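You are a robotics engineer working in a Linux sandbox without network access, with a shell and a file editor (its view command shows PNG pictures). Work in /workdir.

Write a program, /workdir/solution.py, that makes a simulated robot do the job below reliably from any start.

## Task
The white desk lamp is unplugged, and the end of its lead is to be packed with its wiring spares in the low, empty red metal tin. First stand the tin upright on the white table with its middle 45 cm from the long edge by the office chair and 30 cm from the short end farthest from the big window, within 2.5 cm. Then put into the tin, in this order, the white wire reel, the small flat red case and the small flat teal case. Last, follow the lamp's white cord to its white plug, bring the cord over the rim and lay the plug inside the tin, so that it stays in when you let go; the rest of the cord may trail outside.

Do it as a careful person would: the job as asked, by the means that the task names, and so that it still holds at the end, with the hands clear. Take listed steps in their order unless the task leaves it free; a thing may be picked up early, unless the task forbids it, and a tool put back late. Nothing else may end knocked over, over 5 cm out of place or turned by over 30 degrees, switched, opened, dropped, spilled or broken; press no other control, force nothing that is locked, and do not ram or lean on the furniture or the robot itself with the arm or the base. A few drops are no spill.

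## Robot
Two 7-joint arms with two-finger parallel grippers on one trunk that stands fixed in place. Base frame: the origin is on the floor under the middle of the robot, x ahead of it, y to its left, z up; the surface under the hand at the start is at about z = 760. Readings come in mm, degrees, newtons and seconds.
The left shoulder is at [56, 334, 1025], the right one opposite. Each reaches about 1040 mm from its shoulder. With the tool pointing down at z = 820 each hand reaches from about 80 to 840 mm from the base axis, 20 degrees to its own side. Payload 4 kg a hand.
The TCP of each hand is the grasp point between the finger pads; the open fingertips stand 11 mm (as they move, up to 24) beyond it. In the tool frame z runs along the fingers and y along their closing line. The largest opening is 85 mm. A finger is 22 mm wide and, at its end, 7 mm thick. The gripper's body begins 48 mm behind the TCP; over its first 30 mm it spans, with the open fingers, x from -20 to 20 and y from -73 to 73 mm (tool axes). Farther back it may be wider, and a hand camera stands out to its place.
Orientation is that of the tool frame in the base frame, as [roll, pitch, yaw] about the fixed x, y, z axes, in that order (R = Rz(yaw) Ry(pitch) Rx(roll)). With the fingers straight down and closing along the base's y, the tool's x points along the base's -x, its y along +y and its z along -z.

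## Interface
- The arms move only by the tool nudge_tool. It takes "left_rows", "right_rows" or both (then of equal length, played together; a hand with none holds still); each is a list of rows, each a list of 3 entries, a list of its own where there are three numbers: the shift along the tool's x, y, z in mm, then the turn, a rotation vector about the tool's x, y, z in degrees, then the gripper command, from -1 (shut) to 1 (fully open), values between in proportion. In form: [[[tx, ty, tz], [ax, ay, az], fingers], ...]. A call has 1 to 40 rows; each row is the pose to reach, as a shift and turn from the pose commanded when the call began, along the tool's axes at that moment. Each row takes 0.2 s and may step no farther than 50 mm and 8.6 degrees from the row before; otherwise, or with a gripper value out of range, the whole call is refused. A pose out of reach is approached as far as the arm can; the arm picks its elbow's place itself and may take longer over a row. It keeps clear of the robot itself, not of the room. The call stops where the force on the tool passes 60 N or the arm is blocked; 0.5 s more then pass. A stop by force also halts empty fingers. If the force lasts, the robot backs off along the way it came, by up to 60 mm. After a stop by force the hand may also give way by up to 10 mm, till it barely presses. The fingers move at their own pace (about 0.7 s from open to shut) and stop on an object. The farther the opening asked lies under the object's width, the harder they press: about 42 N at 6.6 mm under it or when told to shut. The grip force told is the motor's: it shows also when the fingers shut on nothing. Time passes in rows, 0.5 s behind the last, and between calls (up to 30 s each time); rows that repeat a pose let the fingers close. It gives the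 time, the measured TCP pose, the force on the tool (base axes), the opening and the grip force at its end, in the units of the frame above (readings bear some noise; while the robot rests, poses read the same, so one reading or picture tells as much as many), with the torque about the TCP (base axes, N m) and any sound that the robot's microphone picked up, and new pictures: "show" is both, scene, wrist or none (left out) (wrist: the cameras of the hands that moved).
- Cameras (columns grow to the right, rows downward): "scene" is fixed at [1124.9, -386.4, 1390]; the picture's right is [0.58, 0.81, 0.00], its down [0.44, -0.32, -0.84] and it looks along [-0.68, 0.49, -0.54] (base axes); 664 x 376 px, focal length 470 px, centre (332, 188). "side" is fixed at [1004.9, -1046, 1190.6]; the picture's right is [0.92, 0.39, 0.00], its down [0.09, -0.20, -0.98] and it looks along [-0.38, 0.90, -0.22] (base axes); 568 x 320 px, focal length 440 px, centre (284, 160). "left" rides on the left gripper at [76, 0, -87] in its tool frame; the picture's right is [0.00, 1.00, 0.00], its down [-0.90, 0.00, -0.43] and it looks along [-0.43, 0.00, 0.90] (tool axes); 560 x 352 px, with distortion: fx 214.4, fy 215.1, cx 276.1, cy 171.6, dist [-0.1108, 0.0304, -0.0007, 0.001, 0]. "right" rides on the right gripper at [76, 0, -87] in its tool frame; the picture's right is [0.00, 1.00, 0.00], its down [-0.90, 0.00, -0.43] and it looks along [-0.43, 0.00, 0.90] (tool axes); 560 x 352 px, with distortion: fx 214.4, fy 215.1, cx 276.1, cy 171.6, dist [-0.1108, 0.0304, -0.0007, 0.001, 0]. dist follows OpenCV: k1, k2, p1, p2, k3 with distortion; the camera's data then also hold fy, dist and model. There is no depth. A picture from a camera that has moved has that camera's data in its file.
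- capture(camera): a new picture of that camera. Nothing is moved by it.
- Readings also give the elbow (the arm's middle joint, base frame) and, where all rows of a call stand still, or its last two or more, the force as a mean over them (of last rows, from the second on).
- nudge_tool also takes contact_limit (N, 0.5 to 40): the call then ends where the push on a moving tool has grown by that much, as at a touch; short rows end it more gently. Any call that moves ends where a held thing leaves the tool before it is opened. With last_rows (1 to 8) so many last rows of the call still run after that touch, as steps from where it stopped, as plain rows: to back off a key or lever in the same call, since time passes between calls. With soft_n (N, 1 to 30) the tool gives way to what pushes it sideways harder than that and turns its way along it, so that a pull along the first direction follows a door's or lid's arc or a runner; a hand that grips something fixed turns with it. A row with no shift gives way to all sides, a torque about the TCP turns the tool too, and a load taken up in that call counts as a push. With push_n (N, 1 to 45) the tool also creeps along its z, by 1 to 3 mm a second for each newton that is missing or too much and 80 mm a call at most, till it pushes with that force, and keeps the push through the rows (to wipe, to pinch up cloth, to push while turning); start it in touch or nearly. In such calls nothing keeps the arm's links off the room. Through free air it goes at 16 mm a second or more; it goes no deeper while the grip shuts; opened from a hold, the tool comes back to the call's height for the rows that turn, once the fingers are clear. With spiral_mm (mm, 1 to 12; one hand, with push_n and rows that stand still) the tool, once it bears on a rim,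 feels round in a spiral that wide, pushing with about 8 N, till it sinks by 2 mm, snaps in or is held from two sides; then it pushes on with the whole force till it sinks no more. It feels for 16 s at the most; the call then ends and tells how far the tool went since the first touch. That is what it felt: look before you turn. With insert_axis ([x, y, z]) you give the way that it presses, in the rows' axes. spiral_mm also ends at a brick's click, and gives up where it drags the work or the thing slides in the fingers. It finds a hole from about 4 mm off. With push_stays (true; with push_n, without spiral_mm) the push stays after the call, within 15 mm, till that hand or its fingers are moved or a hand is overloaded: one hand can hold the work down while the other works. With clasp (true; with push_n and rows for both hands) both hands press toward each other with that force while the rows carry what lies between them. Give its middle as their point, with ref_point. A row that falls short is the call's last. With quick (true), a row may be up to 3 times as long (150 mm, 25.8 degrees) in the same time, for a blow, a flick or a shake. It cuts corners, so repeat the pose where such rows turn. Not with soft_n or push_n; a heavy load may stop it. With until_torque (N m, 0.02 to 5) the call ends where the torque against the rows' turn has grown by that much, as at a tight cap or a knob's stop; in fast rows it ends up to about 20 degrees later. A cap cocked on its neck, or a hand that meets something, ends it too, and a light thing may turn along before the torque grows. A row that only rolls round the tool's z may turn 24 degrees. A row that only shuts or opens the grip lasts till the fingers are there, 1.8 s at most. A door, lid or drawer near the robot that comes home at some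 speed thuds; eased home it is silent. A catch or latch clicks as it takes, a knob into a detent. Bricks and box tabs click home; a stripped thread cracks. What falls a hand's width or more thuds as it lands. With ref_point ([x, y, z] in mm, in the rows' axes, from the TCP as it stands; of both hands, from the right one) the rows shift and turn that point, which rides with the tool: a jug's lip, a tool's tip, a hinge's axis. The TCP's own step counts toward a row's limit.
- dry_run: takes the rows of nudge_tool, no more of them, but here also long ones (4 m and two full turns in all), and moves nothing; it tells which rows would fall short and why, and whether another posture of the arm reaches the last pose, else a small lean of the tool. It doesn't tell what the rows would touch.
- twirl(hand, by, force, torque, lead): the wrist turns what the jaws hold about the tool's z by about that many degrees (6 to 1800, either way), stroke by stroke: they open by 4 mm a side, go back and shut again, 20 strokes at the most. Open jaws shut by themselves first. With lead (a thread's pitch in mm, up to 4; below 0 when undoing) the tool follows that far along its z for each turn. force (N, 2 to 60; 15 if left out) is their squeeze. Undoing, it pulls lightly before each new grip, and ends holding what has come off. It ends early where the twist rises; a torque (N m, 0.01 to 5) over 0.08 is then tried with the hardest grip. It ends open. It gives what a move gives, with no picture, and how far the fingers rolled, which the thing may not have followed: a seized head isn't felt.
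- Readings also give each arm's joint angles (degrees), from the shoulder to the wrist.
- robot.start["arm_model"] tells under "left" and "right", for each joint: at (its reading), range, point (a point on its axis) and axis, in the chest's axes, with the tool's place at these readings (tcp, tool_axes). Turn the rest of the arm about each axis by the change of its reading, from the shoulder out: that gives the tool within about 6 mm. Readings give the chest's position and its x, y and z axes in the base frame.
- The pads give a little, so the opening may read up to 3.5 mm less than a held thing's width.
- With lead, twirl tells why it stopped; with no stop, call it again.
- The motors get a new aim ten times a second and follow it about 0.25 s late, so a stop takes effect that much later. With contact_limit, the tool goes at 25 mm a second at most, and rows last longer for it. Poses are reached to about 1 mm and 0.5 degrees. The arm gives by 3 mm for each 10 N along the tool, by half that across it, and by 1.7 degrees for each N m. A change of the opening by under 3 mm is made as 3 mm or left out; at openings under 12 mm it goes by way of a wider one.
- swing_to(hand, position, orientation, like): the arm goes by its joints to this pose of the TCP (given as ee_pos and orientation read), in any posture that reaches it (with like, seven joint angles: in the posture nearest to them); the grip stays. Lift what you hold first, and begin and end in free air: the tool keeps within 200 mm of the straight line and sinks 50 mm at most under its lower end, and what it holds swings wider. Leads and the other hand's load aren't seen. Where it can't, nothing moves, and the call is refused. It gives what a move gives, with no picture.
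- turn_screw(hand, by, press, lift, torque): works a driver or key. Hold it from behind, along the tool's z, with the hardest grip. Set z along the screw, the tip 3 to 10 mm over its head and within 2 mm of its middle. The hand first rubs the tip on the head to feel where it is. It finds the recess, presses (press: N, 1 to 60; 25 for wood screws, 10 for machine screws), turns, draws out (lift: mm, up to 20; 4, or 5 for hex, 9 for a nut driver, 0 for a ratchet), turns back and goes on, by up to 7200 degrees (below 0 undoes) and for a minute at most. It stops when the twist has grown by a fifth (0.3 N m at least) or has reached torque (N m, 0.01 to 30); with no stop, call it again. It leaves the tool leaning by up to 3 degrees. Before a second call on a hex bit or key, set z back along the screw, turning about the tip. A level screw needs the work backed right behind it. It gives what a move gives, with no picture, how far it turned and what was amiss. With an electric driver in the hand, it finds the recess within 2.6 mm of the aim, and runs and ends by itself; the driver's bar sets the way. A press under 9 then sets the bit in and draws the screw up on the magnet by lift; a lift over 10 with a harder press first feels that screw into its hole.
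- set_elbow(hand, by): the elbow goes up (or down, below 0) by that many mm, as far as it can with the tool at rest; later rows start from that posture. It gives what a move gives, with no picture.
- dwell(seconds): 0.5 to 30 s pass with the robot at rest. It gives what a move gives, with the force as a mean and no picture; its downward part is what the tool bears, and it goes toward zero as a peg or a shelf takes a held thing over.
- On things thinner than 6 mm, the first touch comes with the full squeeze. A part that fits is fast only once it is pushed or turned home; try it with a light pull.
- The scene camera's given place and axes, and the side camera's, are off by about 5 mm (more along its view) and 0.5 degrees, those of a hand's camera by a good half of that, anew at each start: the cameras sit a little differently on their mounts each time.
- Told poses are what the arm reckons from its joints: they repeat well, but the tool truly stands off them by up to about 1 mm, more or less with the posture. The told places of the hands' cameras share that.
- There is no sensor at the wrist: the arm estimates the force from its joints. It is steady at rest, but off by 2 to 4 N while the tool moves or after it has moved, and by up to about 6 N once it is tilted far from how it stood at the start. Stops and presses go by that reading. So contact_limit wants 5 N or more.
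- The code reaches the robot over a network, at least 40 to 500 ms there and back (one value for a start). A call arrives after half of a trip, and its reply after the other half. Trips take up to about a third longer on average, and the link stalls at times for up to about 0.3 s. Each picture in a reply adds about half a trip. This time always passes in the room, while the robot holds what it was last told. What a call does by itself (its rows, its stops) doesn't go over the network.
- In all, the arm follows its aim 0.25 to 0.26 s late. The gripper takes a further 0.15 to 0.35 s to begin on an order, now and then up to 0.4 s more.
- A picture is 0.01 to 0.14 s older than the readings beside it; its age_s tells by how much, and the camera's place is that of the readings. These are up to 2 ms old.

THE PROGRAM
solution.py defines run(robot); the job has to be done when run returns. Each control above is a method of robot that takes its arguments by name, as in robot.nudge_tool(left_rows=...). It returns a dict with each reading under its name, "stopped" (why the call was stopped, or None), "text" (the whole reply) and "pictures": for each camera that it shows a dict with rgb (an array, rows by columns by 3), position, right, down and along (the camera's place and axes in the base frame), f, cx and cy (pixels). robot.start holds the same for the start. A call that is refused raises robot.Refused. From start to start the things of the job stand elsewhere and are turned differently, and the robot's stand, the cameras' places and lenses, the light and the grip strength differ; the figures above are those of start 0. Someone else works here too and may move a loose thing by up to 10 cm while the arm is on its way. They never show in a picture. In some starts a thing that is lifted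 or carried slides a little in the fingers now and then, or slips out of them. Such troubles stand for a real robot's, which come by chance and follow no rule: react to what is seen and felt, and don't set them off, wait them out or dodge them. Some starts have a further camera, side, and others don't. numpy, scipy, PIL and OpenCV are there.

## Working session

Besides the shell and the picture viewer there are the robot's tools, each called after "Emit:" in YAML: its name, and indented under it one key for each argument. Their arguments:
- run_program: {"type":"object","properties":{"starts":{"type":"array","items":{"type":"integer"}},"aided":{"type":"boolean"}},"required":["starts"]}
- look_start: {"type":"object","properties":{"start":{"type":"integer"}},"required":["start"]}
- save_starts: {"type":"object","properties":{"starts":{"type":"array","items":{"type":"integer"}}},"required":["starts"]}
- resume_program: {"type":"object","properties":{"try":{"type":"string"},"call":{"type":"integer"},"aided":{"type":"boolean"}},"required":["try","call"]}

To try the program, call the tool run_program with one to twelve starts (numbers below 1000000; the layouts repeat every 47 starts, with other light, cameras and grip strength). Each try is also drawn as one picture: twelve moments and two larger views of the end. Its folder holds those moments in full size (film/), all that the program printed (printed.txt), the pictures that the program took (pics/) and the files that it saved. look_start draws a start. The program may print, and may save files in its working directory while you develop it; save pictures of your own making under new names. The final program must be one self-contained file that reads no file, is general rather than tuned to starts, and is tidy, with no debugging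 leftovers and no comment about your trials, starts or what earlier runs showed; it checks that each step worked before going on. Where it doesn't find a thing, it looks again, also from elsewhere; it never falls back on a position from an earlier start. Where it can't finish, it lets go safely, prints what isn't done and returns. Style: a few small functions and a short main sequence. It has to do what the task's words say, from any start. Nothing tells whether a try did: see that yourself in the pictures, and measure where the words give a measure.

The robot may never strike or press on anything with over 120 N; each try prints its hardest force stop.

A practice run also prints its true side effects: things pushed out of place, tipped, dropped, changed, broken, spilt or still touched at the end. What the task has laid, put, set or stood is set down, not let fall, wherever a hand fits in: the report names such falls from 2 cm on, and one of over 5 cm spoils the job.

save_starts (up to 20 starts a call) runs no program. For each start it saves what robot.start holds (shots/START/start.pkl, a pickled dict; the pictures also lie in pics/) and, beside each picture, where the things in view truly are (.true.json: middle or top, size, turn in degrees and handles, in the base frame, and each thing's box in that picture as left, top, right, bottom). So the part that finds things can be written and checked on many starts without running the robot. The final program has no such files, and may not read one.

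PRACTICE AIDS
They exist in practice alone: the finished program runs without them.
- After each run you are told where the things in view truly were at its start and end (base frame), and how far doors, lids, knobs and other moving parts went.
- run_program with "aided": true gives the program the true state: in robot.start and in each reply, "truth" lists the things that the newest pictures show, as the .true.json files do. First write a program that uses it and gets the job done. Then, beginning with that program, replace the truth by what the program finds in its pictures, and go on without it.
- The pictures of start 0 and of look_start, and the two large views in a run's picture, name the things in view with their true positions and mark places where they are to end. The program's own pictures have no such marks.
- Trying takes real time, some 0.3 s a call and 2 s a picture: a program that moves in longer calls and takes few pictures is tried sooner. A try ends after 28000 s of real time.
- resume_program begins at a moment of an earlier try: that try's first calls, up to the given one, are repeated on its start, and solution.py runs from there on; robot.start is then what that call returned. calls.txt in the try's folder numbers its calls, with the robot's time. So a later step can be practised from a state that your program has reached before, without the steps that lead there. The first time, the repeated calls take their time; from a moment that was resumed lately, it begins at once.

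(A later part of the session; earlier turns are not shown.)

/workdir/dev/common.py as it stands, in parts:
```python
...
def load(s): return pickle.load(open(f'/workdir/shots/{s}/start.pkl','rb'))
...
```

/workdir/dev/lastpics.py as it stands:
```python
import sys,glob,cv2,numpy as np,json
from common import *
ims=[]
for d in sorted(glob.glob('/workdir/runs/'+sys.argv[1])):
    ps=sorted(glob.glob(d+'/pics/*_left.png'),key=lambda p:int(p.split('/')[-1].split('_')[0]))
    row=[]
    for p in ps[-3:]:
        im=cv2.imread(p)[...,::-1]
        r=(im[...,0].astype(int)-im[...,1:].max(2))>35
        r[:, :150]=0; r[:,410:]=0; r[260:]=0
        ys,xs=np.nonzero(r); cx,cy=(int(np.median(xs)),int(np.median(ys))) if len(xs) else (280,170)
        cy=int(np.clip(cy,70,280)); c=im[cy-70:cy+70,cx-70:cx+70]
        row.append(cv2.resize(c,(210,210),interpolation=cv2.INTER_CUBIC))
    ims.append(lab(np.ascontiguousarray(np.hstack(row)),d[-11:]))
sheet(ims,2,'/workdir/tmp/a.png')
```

Emit:
run_program:
  starts: [2430,2431,2432,2433,2434,2435,2436,2437,2438,2439,2440,2441]

```text
start 2430: the program ran to its end; ended at 378 s after 208 calls; force stops 0; side effects: none; picture: runs/065_start2430/film.png
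truly, at the start (base frame, mm): scrap tin middle [589.0, 73.0, 790.0], turned 178.0 degrees; art table top top [1082.0, -473.0, 760.0], turned -45.0 degrees; wire reel middle [319.0, -63.0, 770.0], turned 134.0 degrees; clip case middle [390.0, -88.0, 767.0], turned -147.0 degrees; washer case middle [513.0, -162.0, 767.0], turned -104.0 degrees; desk lamp plug middle [683.0, 230.0, 779.0], turned 180.0 degrees
truly, at the end (base frame, mm): scrap tin middle [745.0, 73.0, 790.0], turned -166.0 degrees; art table top top [1082.0, -473.0, 760.0], turned -45.0 degrees; wire reel middle [748.0, 60.0, 774.0], turned 146.0 degrees; clip case middle [753.0, 62.0, 791.0], turned -141.0 degrees; washer case middle [754.0, 59.0, 805.0], turned -143.0 degrees; desk lamp plug middle [726.0, 79.0, 811.0], turned 66.0 degrees
truly, parts that move: desk lamp head turns from 0 (shut) to 70 (open) degrees: -0 at the start, -0 to -0 on the way, -0 at the end; desk lamp switch slides from 0 (shut) to 16 (open) mm: 0 at the start, 0 to 0 on the way, 0 at the end
Trouble in putting the teal case into the tin: the teal case left the fingers.
Trouble in laying the plug into the tin: the plug doesn't go down into the tin.
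The tin stands at its place, packed.

start 2431: the program ran to its end; ended at 500 s after 227 calls; force stops 0; side effects: none; picture: runs/065_start2431/film.png
truly, at the start (base frame, mm): scrap tin middle [621.0, 47.0, 790.0], turned 32.0 degrees; wire reel middle [717.0, -114.0, 770.0], turned -86.0 degrees; clip case middle [352.0, -34.0, 767.0], turned 153.0 degrees; washer case middle [745.0, -196.0, 767.0], turned -96.0 degrees; desk lamp plug middle [1020.0, 497.0, 776.0], turned -69.0 degrees; thread spool middle [750.0, -353.0, 782.0], turned -45.0 degrees
truly, at the end (base frame, mm): scrap tin middle [792.0, 101.0, 790.0], turned 46.0 degrees; wire reel middle [801.0, 90.0, 774.0], turned -115.0 degrees; clip case middle [800.0, 91.0, 791.0], turned -143.0 degrees; washer case middle [801.0, 88.0, 805.0], turned -143.0 degrees; desk lamp plug middle [785.0, 117.0, 818.0], turned 73.0 degrees
truly, parts that move: desk lamp head turns from 0 (shut) to 70 (open) degrees: -0 at the start, -0 to -0 on the way, -0 at the end; desk lamp switch slides from 0 (shut) to 16 (open) mm: 0 at the start, 0 to 0 on the way, 0 at the end
Trouble in putting the red case into the tin: the red case isn't as it was last seen.
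Trouble in laying the plug into the tin: the plug doesn't go down into the tin.
The tin stands at its place, packed.

start 2432: the program ran to its end; ended at 357 s after 188 calls; force stops 0; side effects: none; picture: runs/065_start2432/film.png
truly, at the start (base frame, mm): scrap tin middle [662.0, -82.0, 790.0], turned -9.0 degrees; art table top top [1082.0, -473.0, 760.0], turned -45.0 degrees; wire reel middle [637.0, -373.0, 770.0], turned -33.0 degrees; clip case middle [567.0, -169.0, 767.0], turned 173.0 degrees; washer case middle [735.0, -269.0, 767.0], turned -90.0 degrees; desk lamp plug middle [975.0, 457.0, 781.0], turned 105.0 degrees; thread spool middle [714.0, -389.0, 782.0], turned -45.0 degrees
truly, at the end (base frame, mm): scrap tin middle [755.0, 79.0, 790.0], turned 14.0 degrees; wire reel middle [764.0, 69.0, 774.0], turned -114.0 degrees; clip case middle [764.0, 69.0, 791.0], turned -140.0 degrees; washer case middle [767.0, 66.0, 807.0], turned -138.0 degrees; desk lamp plug middle [745.0, 96.0, 811.0], turned 132.0 degrees
truly, parts that move: desk lamp head turns from 0 (shut) to 70 (open) degrees: -0 at the start, -0 to -0 on the way, -0 at the end; desk lamp switch slides from 0 (shut) to 16 (open) mm: 0 at the start, 0 to 0 on the way, 0 at the end
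The tin stands at its place, packed.

start 2433: the program ran to its end; ended at 396 s after 210 calls; force stops 0; side effects: none; picture: runs/065_start2433/film.png
truly, at the start (base frame, mm): scrap tin middle [771.0, 33.0, 790.0], turned -119.0 degrees; art table top top [1188.0, -438.0, 760.0], turned -45.0 degrees; wire reel middle [847.0, -231.0, 770.0], turned -143.0 degrees; clip case middle [513.0, 118.0, 767.0], turned -114.0 degrees; washer case middle [813.0, -167.0, 767.0], turned -109.0 degrees; desk lamp plug middle [802.0, 307.0, 781.0], turned 45.0 degrees
truly, at the end (base frame, mm): scrap tin middle [848.0, 108.0, 790.0], turned -103.0 degrees; wire reel middle [856.0, 99.0, 774.0], turned 149.0 degrees; clip case middle [856.0, 98.0, 791.0], turned -142.0 degrees; washer case middle [858.0, 97.0, 805.0], turned -139.0 degrees; desk lamp plug middle [833.0, 118.0, 811.0], turned 71.0 degrees
truly, parts that move: desk lamp head turns from 0 (shut) to 70 (open) degrees: -0 at the start, -0 to -0 on the way, -0 at the end; desk lamp switch slides from 0 (shut) to 16 (open) mm: 0 at the start, 0 to 0 on the way, 0 at the end
Trouble in putting the reel into the tin: the reel left the fingers.
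Trouble in putting the red case into the tin: the red case left the fingers.
Trouble in putting the red case into the tin: the red case isn't as it was last seen.
Trouble in putting the red case into the tin: the red case isn't as it was last seen.
Trouble in putting the red case into the tin: the red case isn't as it was last seen.
The tin stands at its place, packed.

start 2434: the program ran to its end; ended at 681 s after 375 calls; force stops 0; side effects: none; picture: runs/065_start2434/film.png
truly, at the start (base frame, mm): scrap tin middle [566.0, 258.0, 790.0], turned 39.0 degrees; wire reel middle [771.0, -151.0, 770.0], turned 53.0 degrees; clip case middle [479.0, 105.0, 767.0], turned -154.0 degrees; washer case middle [710.0, -219.0, 767.0], turned -44.0 degrees; desk lamp plug middle [1005.0, 563.0, 781.0], turned 33.0 degrees
truly, at the end (base frame, mm): scrap tin middle [785.0, 176.0, 790.0], turned 47.0 degrees; wire reel middle [795.0, 168.0, 774.0], turned 7.0 degrees; clip case middle [795.0, 167.0, 791.0], turned -132.0 degrees; washer case middle [797.0, 166.0, 805.0], turned 48.0 degrees; desk lamp plug middle [777.0, 191.0, 818.0], turned -8.0 degrees
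truly, parts that move: desk lamp head turns from 0 (shut) to 70 (open) degrees: -0 at the start, -0 to -0 on the way, -0 at the end; desk lamp switch slides from 0 (shut) to 16 (open) mm: 0 at the start, 0 to 0 on the way, 0 at the end; stapler arm turns from 0 (shut) to 9 (open) degrees: -0 at the start, -0 to -0 on the way, -0 at the end
Trouble in putting the reel into the tin: the reel left the fingers.
Trouble in putting the reel into the tin: the right arm was stopped: stopped in row 1 (right hand): the held thing left the tool; the commanded pose is now the measured one.
Trouble in laying the plug into the tin: the grip on the plug is 40 mm wide.
Trouble in laying the plug into the tin: the grip on the plug is 43 mm wide.
Trouble in laying the plug into the tin: the plug doesn't lie down in the tin.
Trouble in laying the plug into the tin: the plug doesn't lie down in the tin.
Trouble in laying the plug into the tin: the grip on the plug is 0 mm wide.
Trouble in laying the plug into the tin: the grip on the plug is 0 mm wide.
The tin stands at its place, packed.

start 2435: the program ran to its end; ended at 290 s after 174 calls; force stops 0; side effects: none; picture: runs/065_start2435/film.png
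truly, at the start (base frame, mm): scrap tin middle [385.0, -96.0, 790.0], turned 33.0 degrees; art table top top [1082.0, -473.0, 760.0], turned -45.0 degrees; wire reel middle [750.0, -167.0, 770.0], turned -16.0 degrees; clip case middle [425.0, 100.0, 767.0], turned -168.0 degrees; washer case middle [863.0, -238.0, 767.0], turned 25.0 degrees; desk lamp plug middle [701.0, 235.0, 781.0], turned 68.0 degrees; thread spool middle [714.0, -389.0, 782.0], turned -45.0 degrees
truly, at the end (base frame, mm): scrap tin middle [744.0, 70.0, 790.0], turned 72.0 degrees; art table top top [1082.0, -473.0, 760.0], turned -45.0 degrees; wire reel middle [751.0, 58.0, 774.0], turned -103.0 degrees; clip case middle [751.0, 59.0, 791.0], turned -147.0 degrees; washer case middle [752.0, 57.0, 805.0], turned 32.0 degrees; desk lamp plug middle [730.0, 82.0, 812.0], turned 73.0 degrees
truly, parts that move: desk lamp head turns from 0 (shut) to 70 (open) degrees: -0 at the start, -0 to -0 on the way, -0 at the end; desk lamp switch slides from 0 (shut) to 16 (open) mm: 0 at the start, 0 to 0 on the way, 0 at the end; stapler arm turns from 0 (shut) to 9 (open) degrees: -0 at the start, -0 to -0 on the way, -0 at the end
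Trouble in standing the tin at its place: the tin left the fingers.
The tin stands at its place, packed.

start 2436: the program ran to its end; ended at 591 s after 314 calls; force stops 0; side effects: none; picture: runs/065_start2436/film.png
truly, at the start (base frame, mm): scrap tin middle [438.0, 36.0, 790.0], turned 65.0 degrees; art table top top [1082.0, -474.0, 760.0], turned -45.0 degrees; wire reel middle [533.0, -98.0, 770.0], turned 161.0 degrees; clip case middle [636.0, -147.0, 767.0], turned -108.0 degrees; washer case middle [776.0, -223.0, 767.0], turned -141.0 degrees; desk lamp plug middle [973.0, 462.0, 779.0], turned 142.0 degrees
truly, at the end (base frame, mm): scrap tin middle [748.0, 71.0, 790.0], turned 134.0 degrees; wire reel middle [759.0, 68.0, 774.0], turned -175.0 degrees; clip case middle [760.0, 68.0, 791.0], turned -103.0 degrees; washer case middle [764.0, 68.0, 805.0], turned -100.0 degrees; desk lamp plug middle [726.0, 82.0, 808.0], turned 170.0 degrees
truly, parts that move: desk lamp head turns from 0 (shut) to 70 (open) degrees: -0 at the start, -0 to -0 on the way, -0 at the end; desk lamp switch slides from 0 (shut) to 16 (open) mm: 0 at the start, 0 to 0 on the way, 0 at the end
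Trouble in laying the plug into the tin: the grip on the plug is 28 mm wide.
Trouble in laying the plug into the tin: the plug doesn't lie down in the tin.
Trouble in laying the plug into the tin: the plug doesn't lie down in the tin.
The tin stands at its place, packed.

start 2437: the program ran to its end; ended at 328 s after 175 calls; force stops 0; side effects: none; picture: runs/065_start2437/film.png
truly, at the start (base frame, mm): scrap tin middle [738.0, -27.0, 790.0], turned -135.0 degrees; art table top top [1117.0, -438.0, 760.0], turned -45.0 degrees; wire reel middle [579.0, -60.0, 770.0], turned -146.0 degrees; clip case middle [353.0, 16.0, 767.0], turned -54.0 degrees; washer case middle [884.0, -188.0, 767.0], turned 178.0 degrees; desk lamp plug middle [852.0, 167.0, 781.0], turned 149.0 degrees
truly, at the end (base frame, mm): scrap tin middle [788.0, 110.0, 790.0], turned -128.0 degrees; wire reel middle [794.0, 97.0, 774.0], turned -171.0 degrees; clip case middle [795.0, 99.0, 791.0], turned -150.0 degrees; washer case middle [795.0, 96.0, 805.0], turned -154.0 degrees; desk lamp plug middle [780.0, 130.0, 807.0], turned 115.0 degrees
truly, parts that move: desk lamp head turns from 0 (shut) to 70 (open) degrees: -0 at the start, -0 to -0 on the way, -0 at the end; desk lamp switch slides from 0 (shut) to 16 (open) mm: 0 at the start, 0 to 0 on the way, 0 at the end; stapler arm turns from 0 (shut) to 9 (open) degrees: -0 at the start, -0 to -0 on the way, -0 at the end
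The tin stands at its place, packed.

start 2438: the program ran to its end; ended at 432 s after 234 calls; force stops 0; side effects: none; picture: runs/065_start2438/film.png
truly, at the start (base frame, mm): scrap tin middle [786.0, -10.0, 790.0], turned 130.0 degrees; wire reel middle [851.0, -86.0, 770.0], turned 138.0 degrees; clip case middle [481.0, 60.0, 767.0], turned 169.0 degrees; washer case middle [796.0, -213.0, 767.0], turned 139.0 degrees; desk lamp plug middle [1039.0, 526.0, 781.0], turned -99.0 degrees
truly, at the end (base frame, mm): scrap tin middle [828.0, 156.0, 790.0], turned 128.0 degrees; wire reel middle [834.0, 143.0, 774.0], turned 44.0 degrees; clip case middle [832.0, 145.0, 791.0], turned -159.0 degrees; washer case middle [833.0, 142.0, 805.0], turned 20.0 degrees; desk lamp plug middle [833.0, 181.0, 821.0], turned 25.0 degrees
truly, parts that move: desk lamp head turns from 0 (shut) to 70 (open) degrees: -0 at the start, -0 to -0 on the way, -0 at the end; desk lamp switch slides from 0 (shut) to 16 (open) mm: 0 at the start, 0 to 0 on the way, 0 at the end; stapler arm turns from 0 (shut) to 9 (open) degrees: -0 at the start, -0 to -0 on the way, -0 at the end
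Trouble in standing the tin at its place: the tin isn't as it was last seen.
Trouble in laying the plug into the tin: the grip on the plug is 0 mm wide.
The tin stands at its place, packed.

start 2439: the program ran to its end; ended at 501 s after 279 calls; force stops 0; side effects: none; picture: runs/065_start2439/film.png
truly, at the start (base frame, mm): scrap tin middle [632.0, -61.0, 790.0], turned 109.0 degrees; art table top top [1117.0, -509.0, 760.0], turned -45.0 degrees; wire reel middle [515.0, -130.0, 770.0], turned -95.0 degrees; clip case middle [426.0, -191.0, 767.0], turned 162.0 degrees; washer case middle [815.0, -124.0, 767.0], turned -141.0 degrees; desk lamp plug middle [874.0, 92.0, 781.0], turned -137.0 degrees
truly, at the end (base frame, mm): scrap tin middle [777.0, 32.0, 790.0], turned 170.0 degrees; art table top top [1117.0, -509.0, 760.0], turned -45.0 degrees; wire reel middle [790.0, 28.0, 774.0], turned -85.0 degrees; clip case middle [790.0, 27.0, 791.0], turned -112.0 degrees; washer case middle [792.0, 26.0, 806.0], turned -112.0 degrees; desk lamp plug middle [759.0, 47.0, 804.0], turned 158.0 degrees
truly, parts that move: desk lamp head turns from 0 (shut) to 70 (open) degrees: -0 at the start, -0 to -0 on the way, -0 at the end; desk lamp switch slides from 0 (shut) to 16 (open) mm: 0 at the start, 0 to 0 on the way, 0 at the end; stapler arm turns from 0 (shut) to 9 (open) degrees: -0 at the start, -0 to -0 on the way, -0 at the end
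Trouble in standing the tin at its place: the tin left the fingers.
Trouble in putting the reel into the tin: the reel isn't as it was last seen.
Trouble in putting the reel into the tin: the reel left the fingers.
Trouble in laying the plug into the tin: the plug doesn't lie down in the tin.
The tin stands at its place, packed.

start 2440: the program ran to its end; ended at 749 s after 353 calls; force stops 0; side effects: none; picture: runs/065_start2440/film.png
truly, at the start (base frame, mm): scrap tin middle [774.0, 13.0, 790.0], turned 66.0 degrees; art table top top [1117.0, -438.0, 760.0], turned -45.0 degrees; wire reel middle [500.0, 59.0, 770.0], turned -128.0 degrees; clip case middle [672.0, -177.0, 767.0], turned 138.0 degrees; washer case middle [697.0, -72.0, 767.0], turned -177.0 degrees; desk lamp plug middle [862.0, 176.0, 781.0], turned -127.0 degrees
truly, at the end (base frame, mm): scrap tin middle [783.0, 105.0, 790.0], turned 85.0 degrees; wire reel middle [791.0, 95.0, 774.0], turned -150.0 degrees; clip case middle [791.0, 95.0, 791.0], turned -142.0 degrees; washer case middle [792.0, 93.0, 805.0], turned -147.0 degrees; desk lamp plug middle [782.0, 126.0, 815.0], turned 175.0 degrees
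truly, parts that move: desk lamp head turns from 0 (shut) to 70 (open) degrees: -0 at the start, -0 to -0 on the way, -0 at the end; desk lamp switch slides from 0 (shut) to 16 (open) mm: 0 at the start, 0 to 0 on the way, 0 at the end; stapler arm turns from 0 (shut) to 9 (open) degrees: -0 at the start, -0 to -0 on the way, -0 at the end
Trouble in standing the tin at its place: the plug left the fingers.
Trouble in standing the tin at its place: the plug left the fingers.
Trouble in putting the red case into the tin: the red case left the fingers.
Trouble in laying the plug into the tin: the plug doesn't lie down in the tin.
Trouble in laying the plug into the tin: the grip on the plug is 27 mm wide.
The tin stands at its place, packed.

start 2441: the program ran to its end; ended at 346 s after 162 calls; force stops 0; side effects: none; picture: runs/065_start2441/film.png
truly, at the start (base frame, mm): scrap tin middle [721.0, 6.0, 790.0], turned -63.0 degrees; art table top top [1117.0, -438.0, 760.0], turned -45.0 degrees; wire reel middle [454.0, 48.0, 770.0], turned 48.0 degrees; clip case middle [547.0, 57.0, 767.0], turned -71.0 degrees; washer case middle [834.0, -116.0, 767.0], turned -179.0 degrees; desk lamp plug middle [1004.0, 491.0, 781.0], turned -102.0 degrees
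truly, at the end (base frame, mm): scrap tin middle [788.0, 108.0, 790.0], turned -47.0 degrees; wire reel middle [797.0, 97.0, 774.0], turned 15.0 degrees; clip case middle [796.0, 99.0, 791.0], turned -139.0 degrees; washer case middle [798.0, 96.0, 805.0], turned -139.0 degrees; desk lamp plug middle [767.0, 118.0, 816.0], turned -41.0 degrees
truly, parts that move: desk lamp head turns from 0 (shut) to 70 (open) degrees: -0 at the start, -0 to -0 on the way, -0 at the end; desk lamp switch slides from 0 (shut) to 16 (open) mm: 0 at the start, 0 to 0 on the way, 0 at the end; stapler arm turns from 0 (shut) to 9 (open) degrees: -0 at the start, -0 to -0 on the way, -0 at the end
The tin stands at its place, packed.
```

```bash
cd /workdir/dev; python lampang.py '065_*'; python lastpics.py '065_*'; python - <<'E'
import numpy as np
E={2430:(745,73,1082,-473),2431:(792,101,1117,-438),2432:(755,79,1082,-473),2433:(848,108,1188,-438),2434:(785,176,1117,-368),2435:(744,70,1082,-473),2436:(748,71,1082,-474),2437:(788,110,1117,-438),2438:(828,156,1153,-403),2439:(777,32,1117,-509),2440:(783,105,1117,-438),2441:(788,108,1117,-438)}
for s,(x,y,a,b) in E.items(): print(s,round(np.hypot(x-a+333,y-b-544),1))
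E
python -c "
from common import *
import json,glob
for f in glob.glob('/workdir/shots/34/**/*.true.json',recursive=True)[:4]:
    t=json.load(open(f)); print([x for x in (t if isinstance(t,list) else t.get('things',[t])) if 'art table' in str(x)][:1])
" | cut -c1-300
```

```text
65_start2430 L33 first 7 last 7
65_start2431 L34 first 0 last 19
65_start2432 L35 first 1 last 2
65_start2433 L36 first 2 last 2
65_start2434 L37 first 1 last 3
65_start2435 L38 first 0 last 0
65_start2436 L39 first 1 last 1
65_start2437 L40 first 1 last 1
65_start2438 L41 first 1 last 1
65_start2439 L42 first -1 last 0
65_start2440 L43 first 1 last 1
65_start2441 L44 first 0 last 12
2430 4.5
2431 9.4
2432 10.0
2433 7.3
2434 1.0
2435 5.1
2436 1.4
2437 5.7
2438 17.0
2439 7.6
2440 1.4
2441 4.5
```

View /workdir/tmp/a.png

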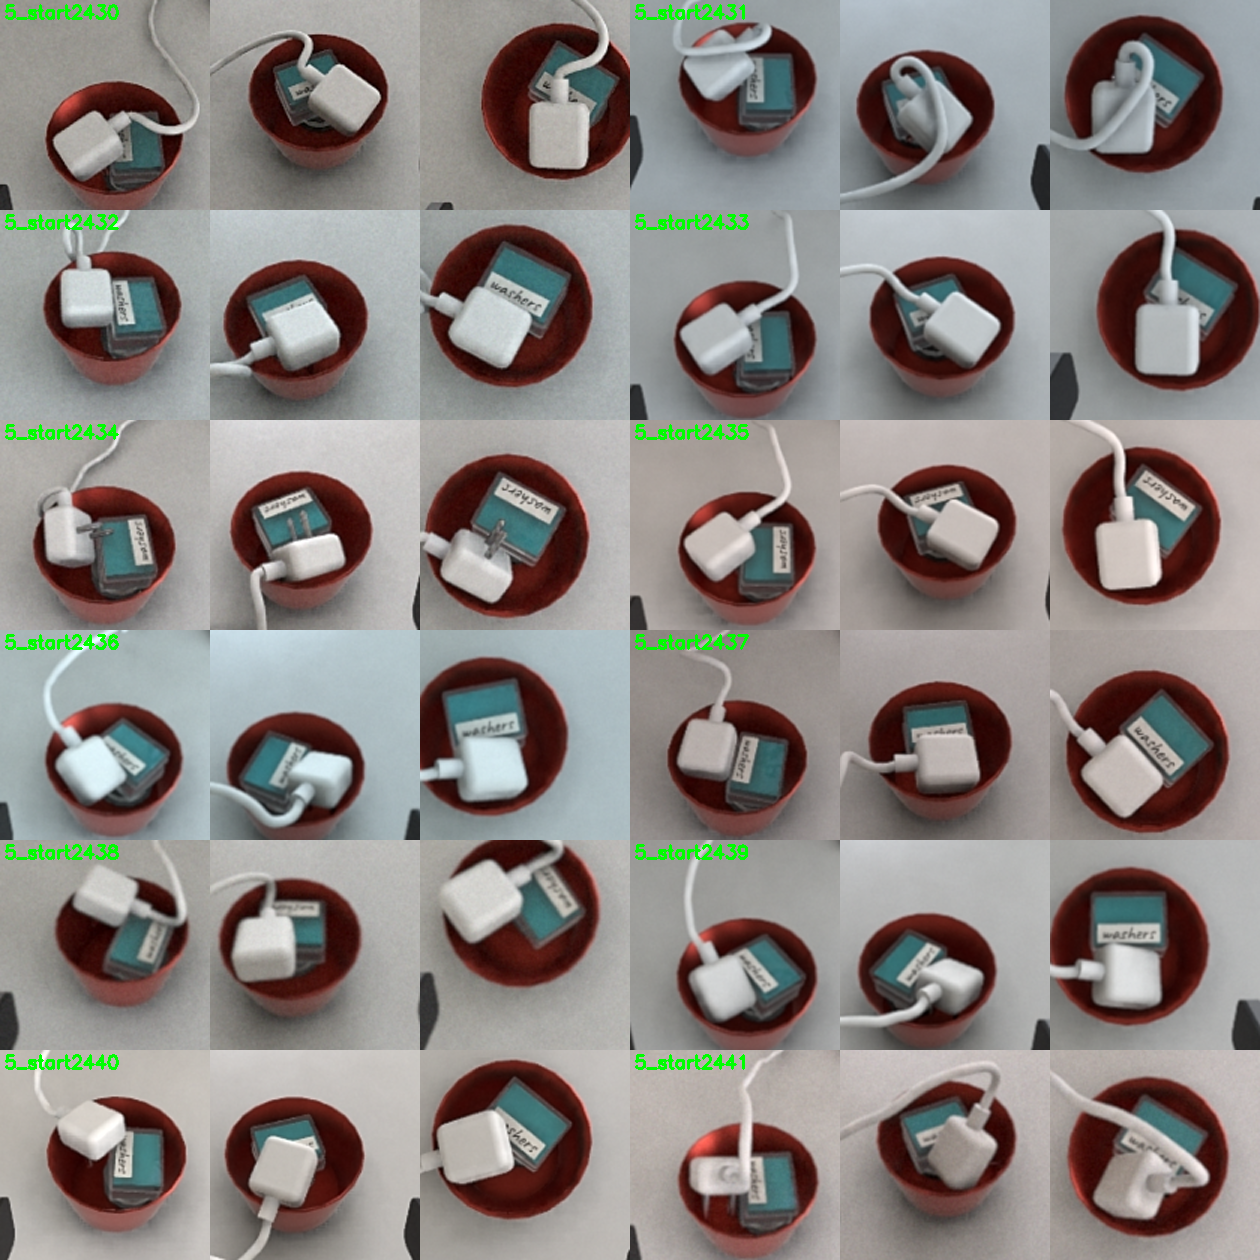

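View /workdir/runs/065_start2438/film.png

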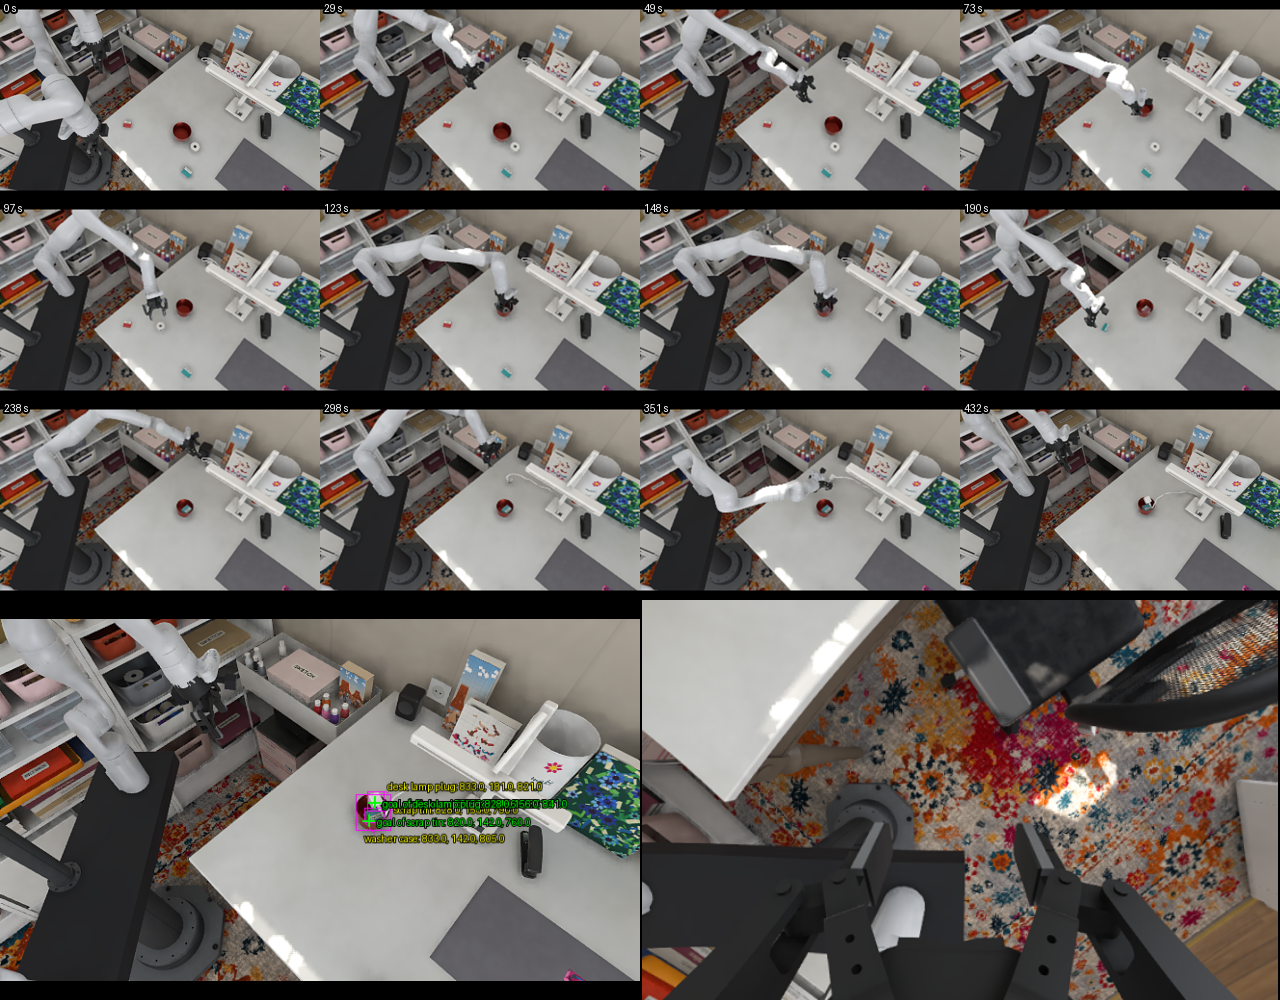

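```bash
cd /workdir; cmp solution.py dev/bak/final_065.py && echo same-as-tested; grep -n "open(\|imread\|imwrite\|pickle\|import os\|truth\|time.sleep" solution.py; grep -n "print(" solution.py; grep -nE "#.*(trial|tried on|start [0-9]|run [0-9]|earlier run)" solution.py; grep -c "left the fingers" runs/065_*/printed.txt
```

```text
same-as-tested
1528:        print(f"Trouble in {step.words}: {trouble}.")
1541:    print(f"Not done: {step.words}, and what follows it." if step else "The tin stands at its place, packed.")
runs/065_start2430/printed.txt:1
runs/065_start2431/printed.txt:0
runs/065_start2432/printed.txt:0
runs/065_start2433/printed.txt:2
runs/065_start2434/printed.txt:1
runs/065_start2435/printed.txt:1
runs/065_start2436/printed.txt:0
runs/065_start2437/printed.txt:0
runs/065_start2438/printed.txt:0
runs/065_start2439/printed.txt:2
runs/065_start2440/printed.txt:3
runs/065_start2441/printed.txt:0
```

View /workdir/runs/065_start2431/film.png

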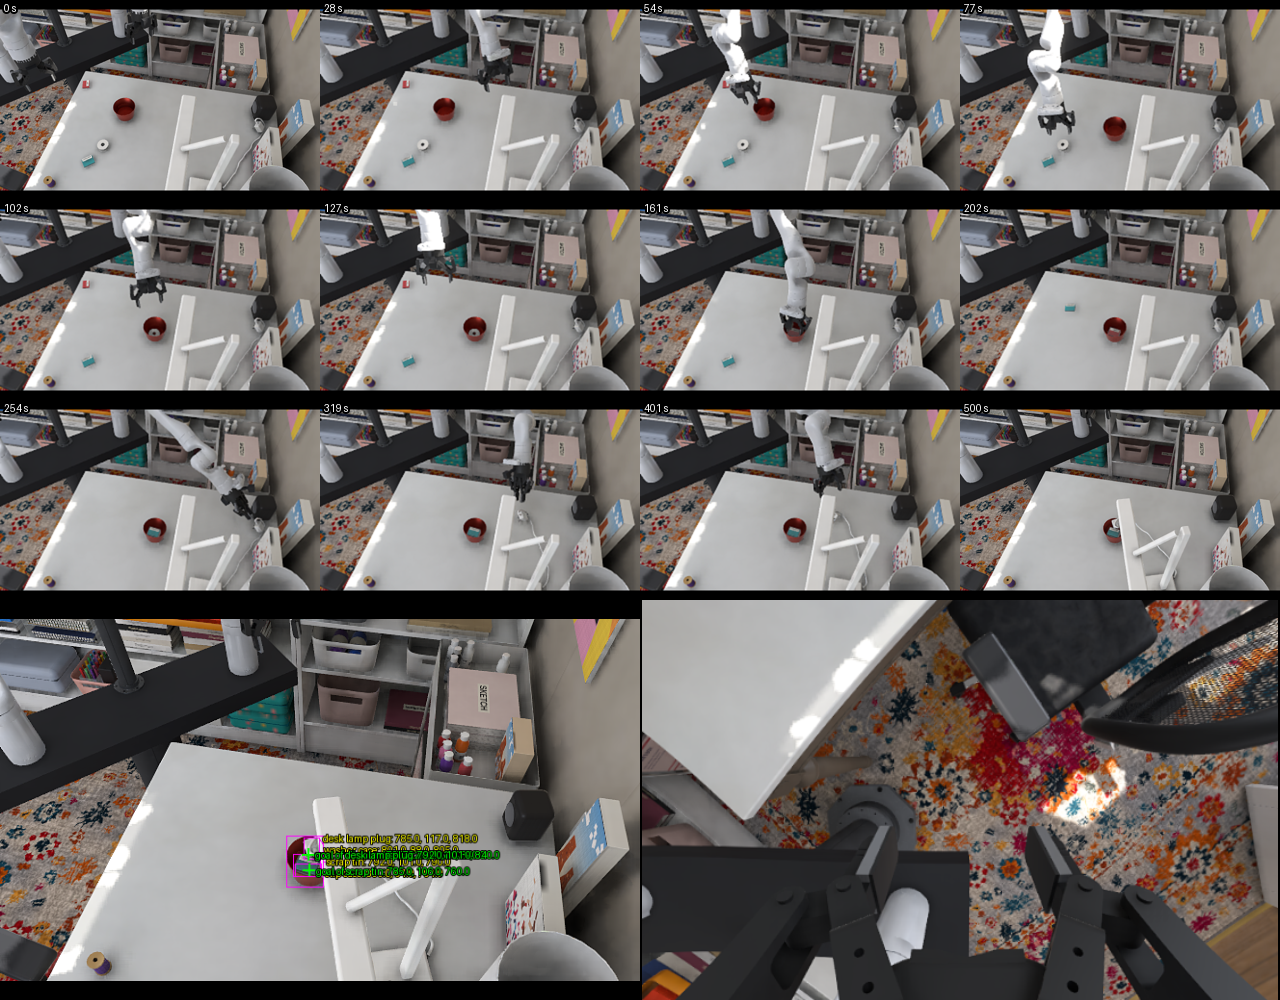

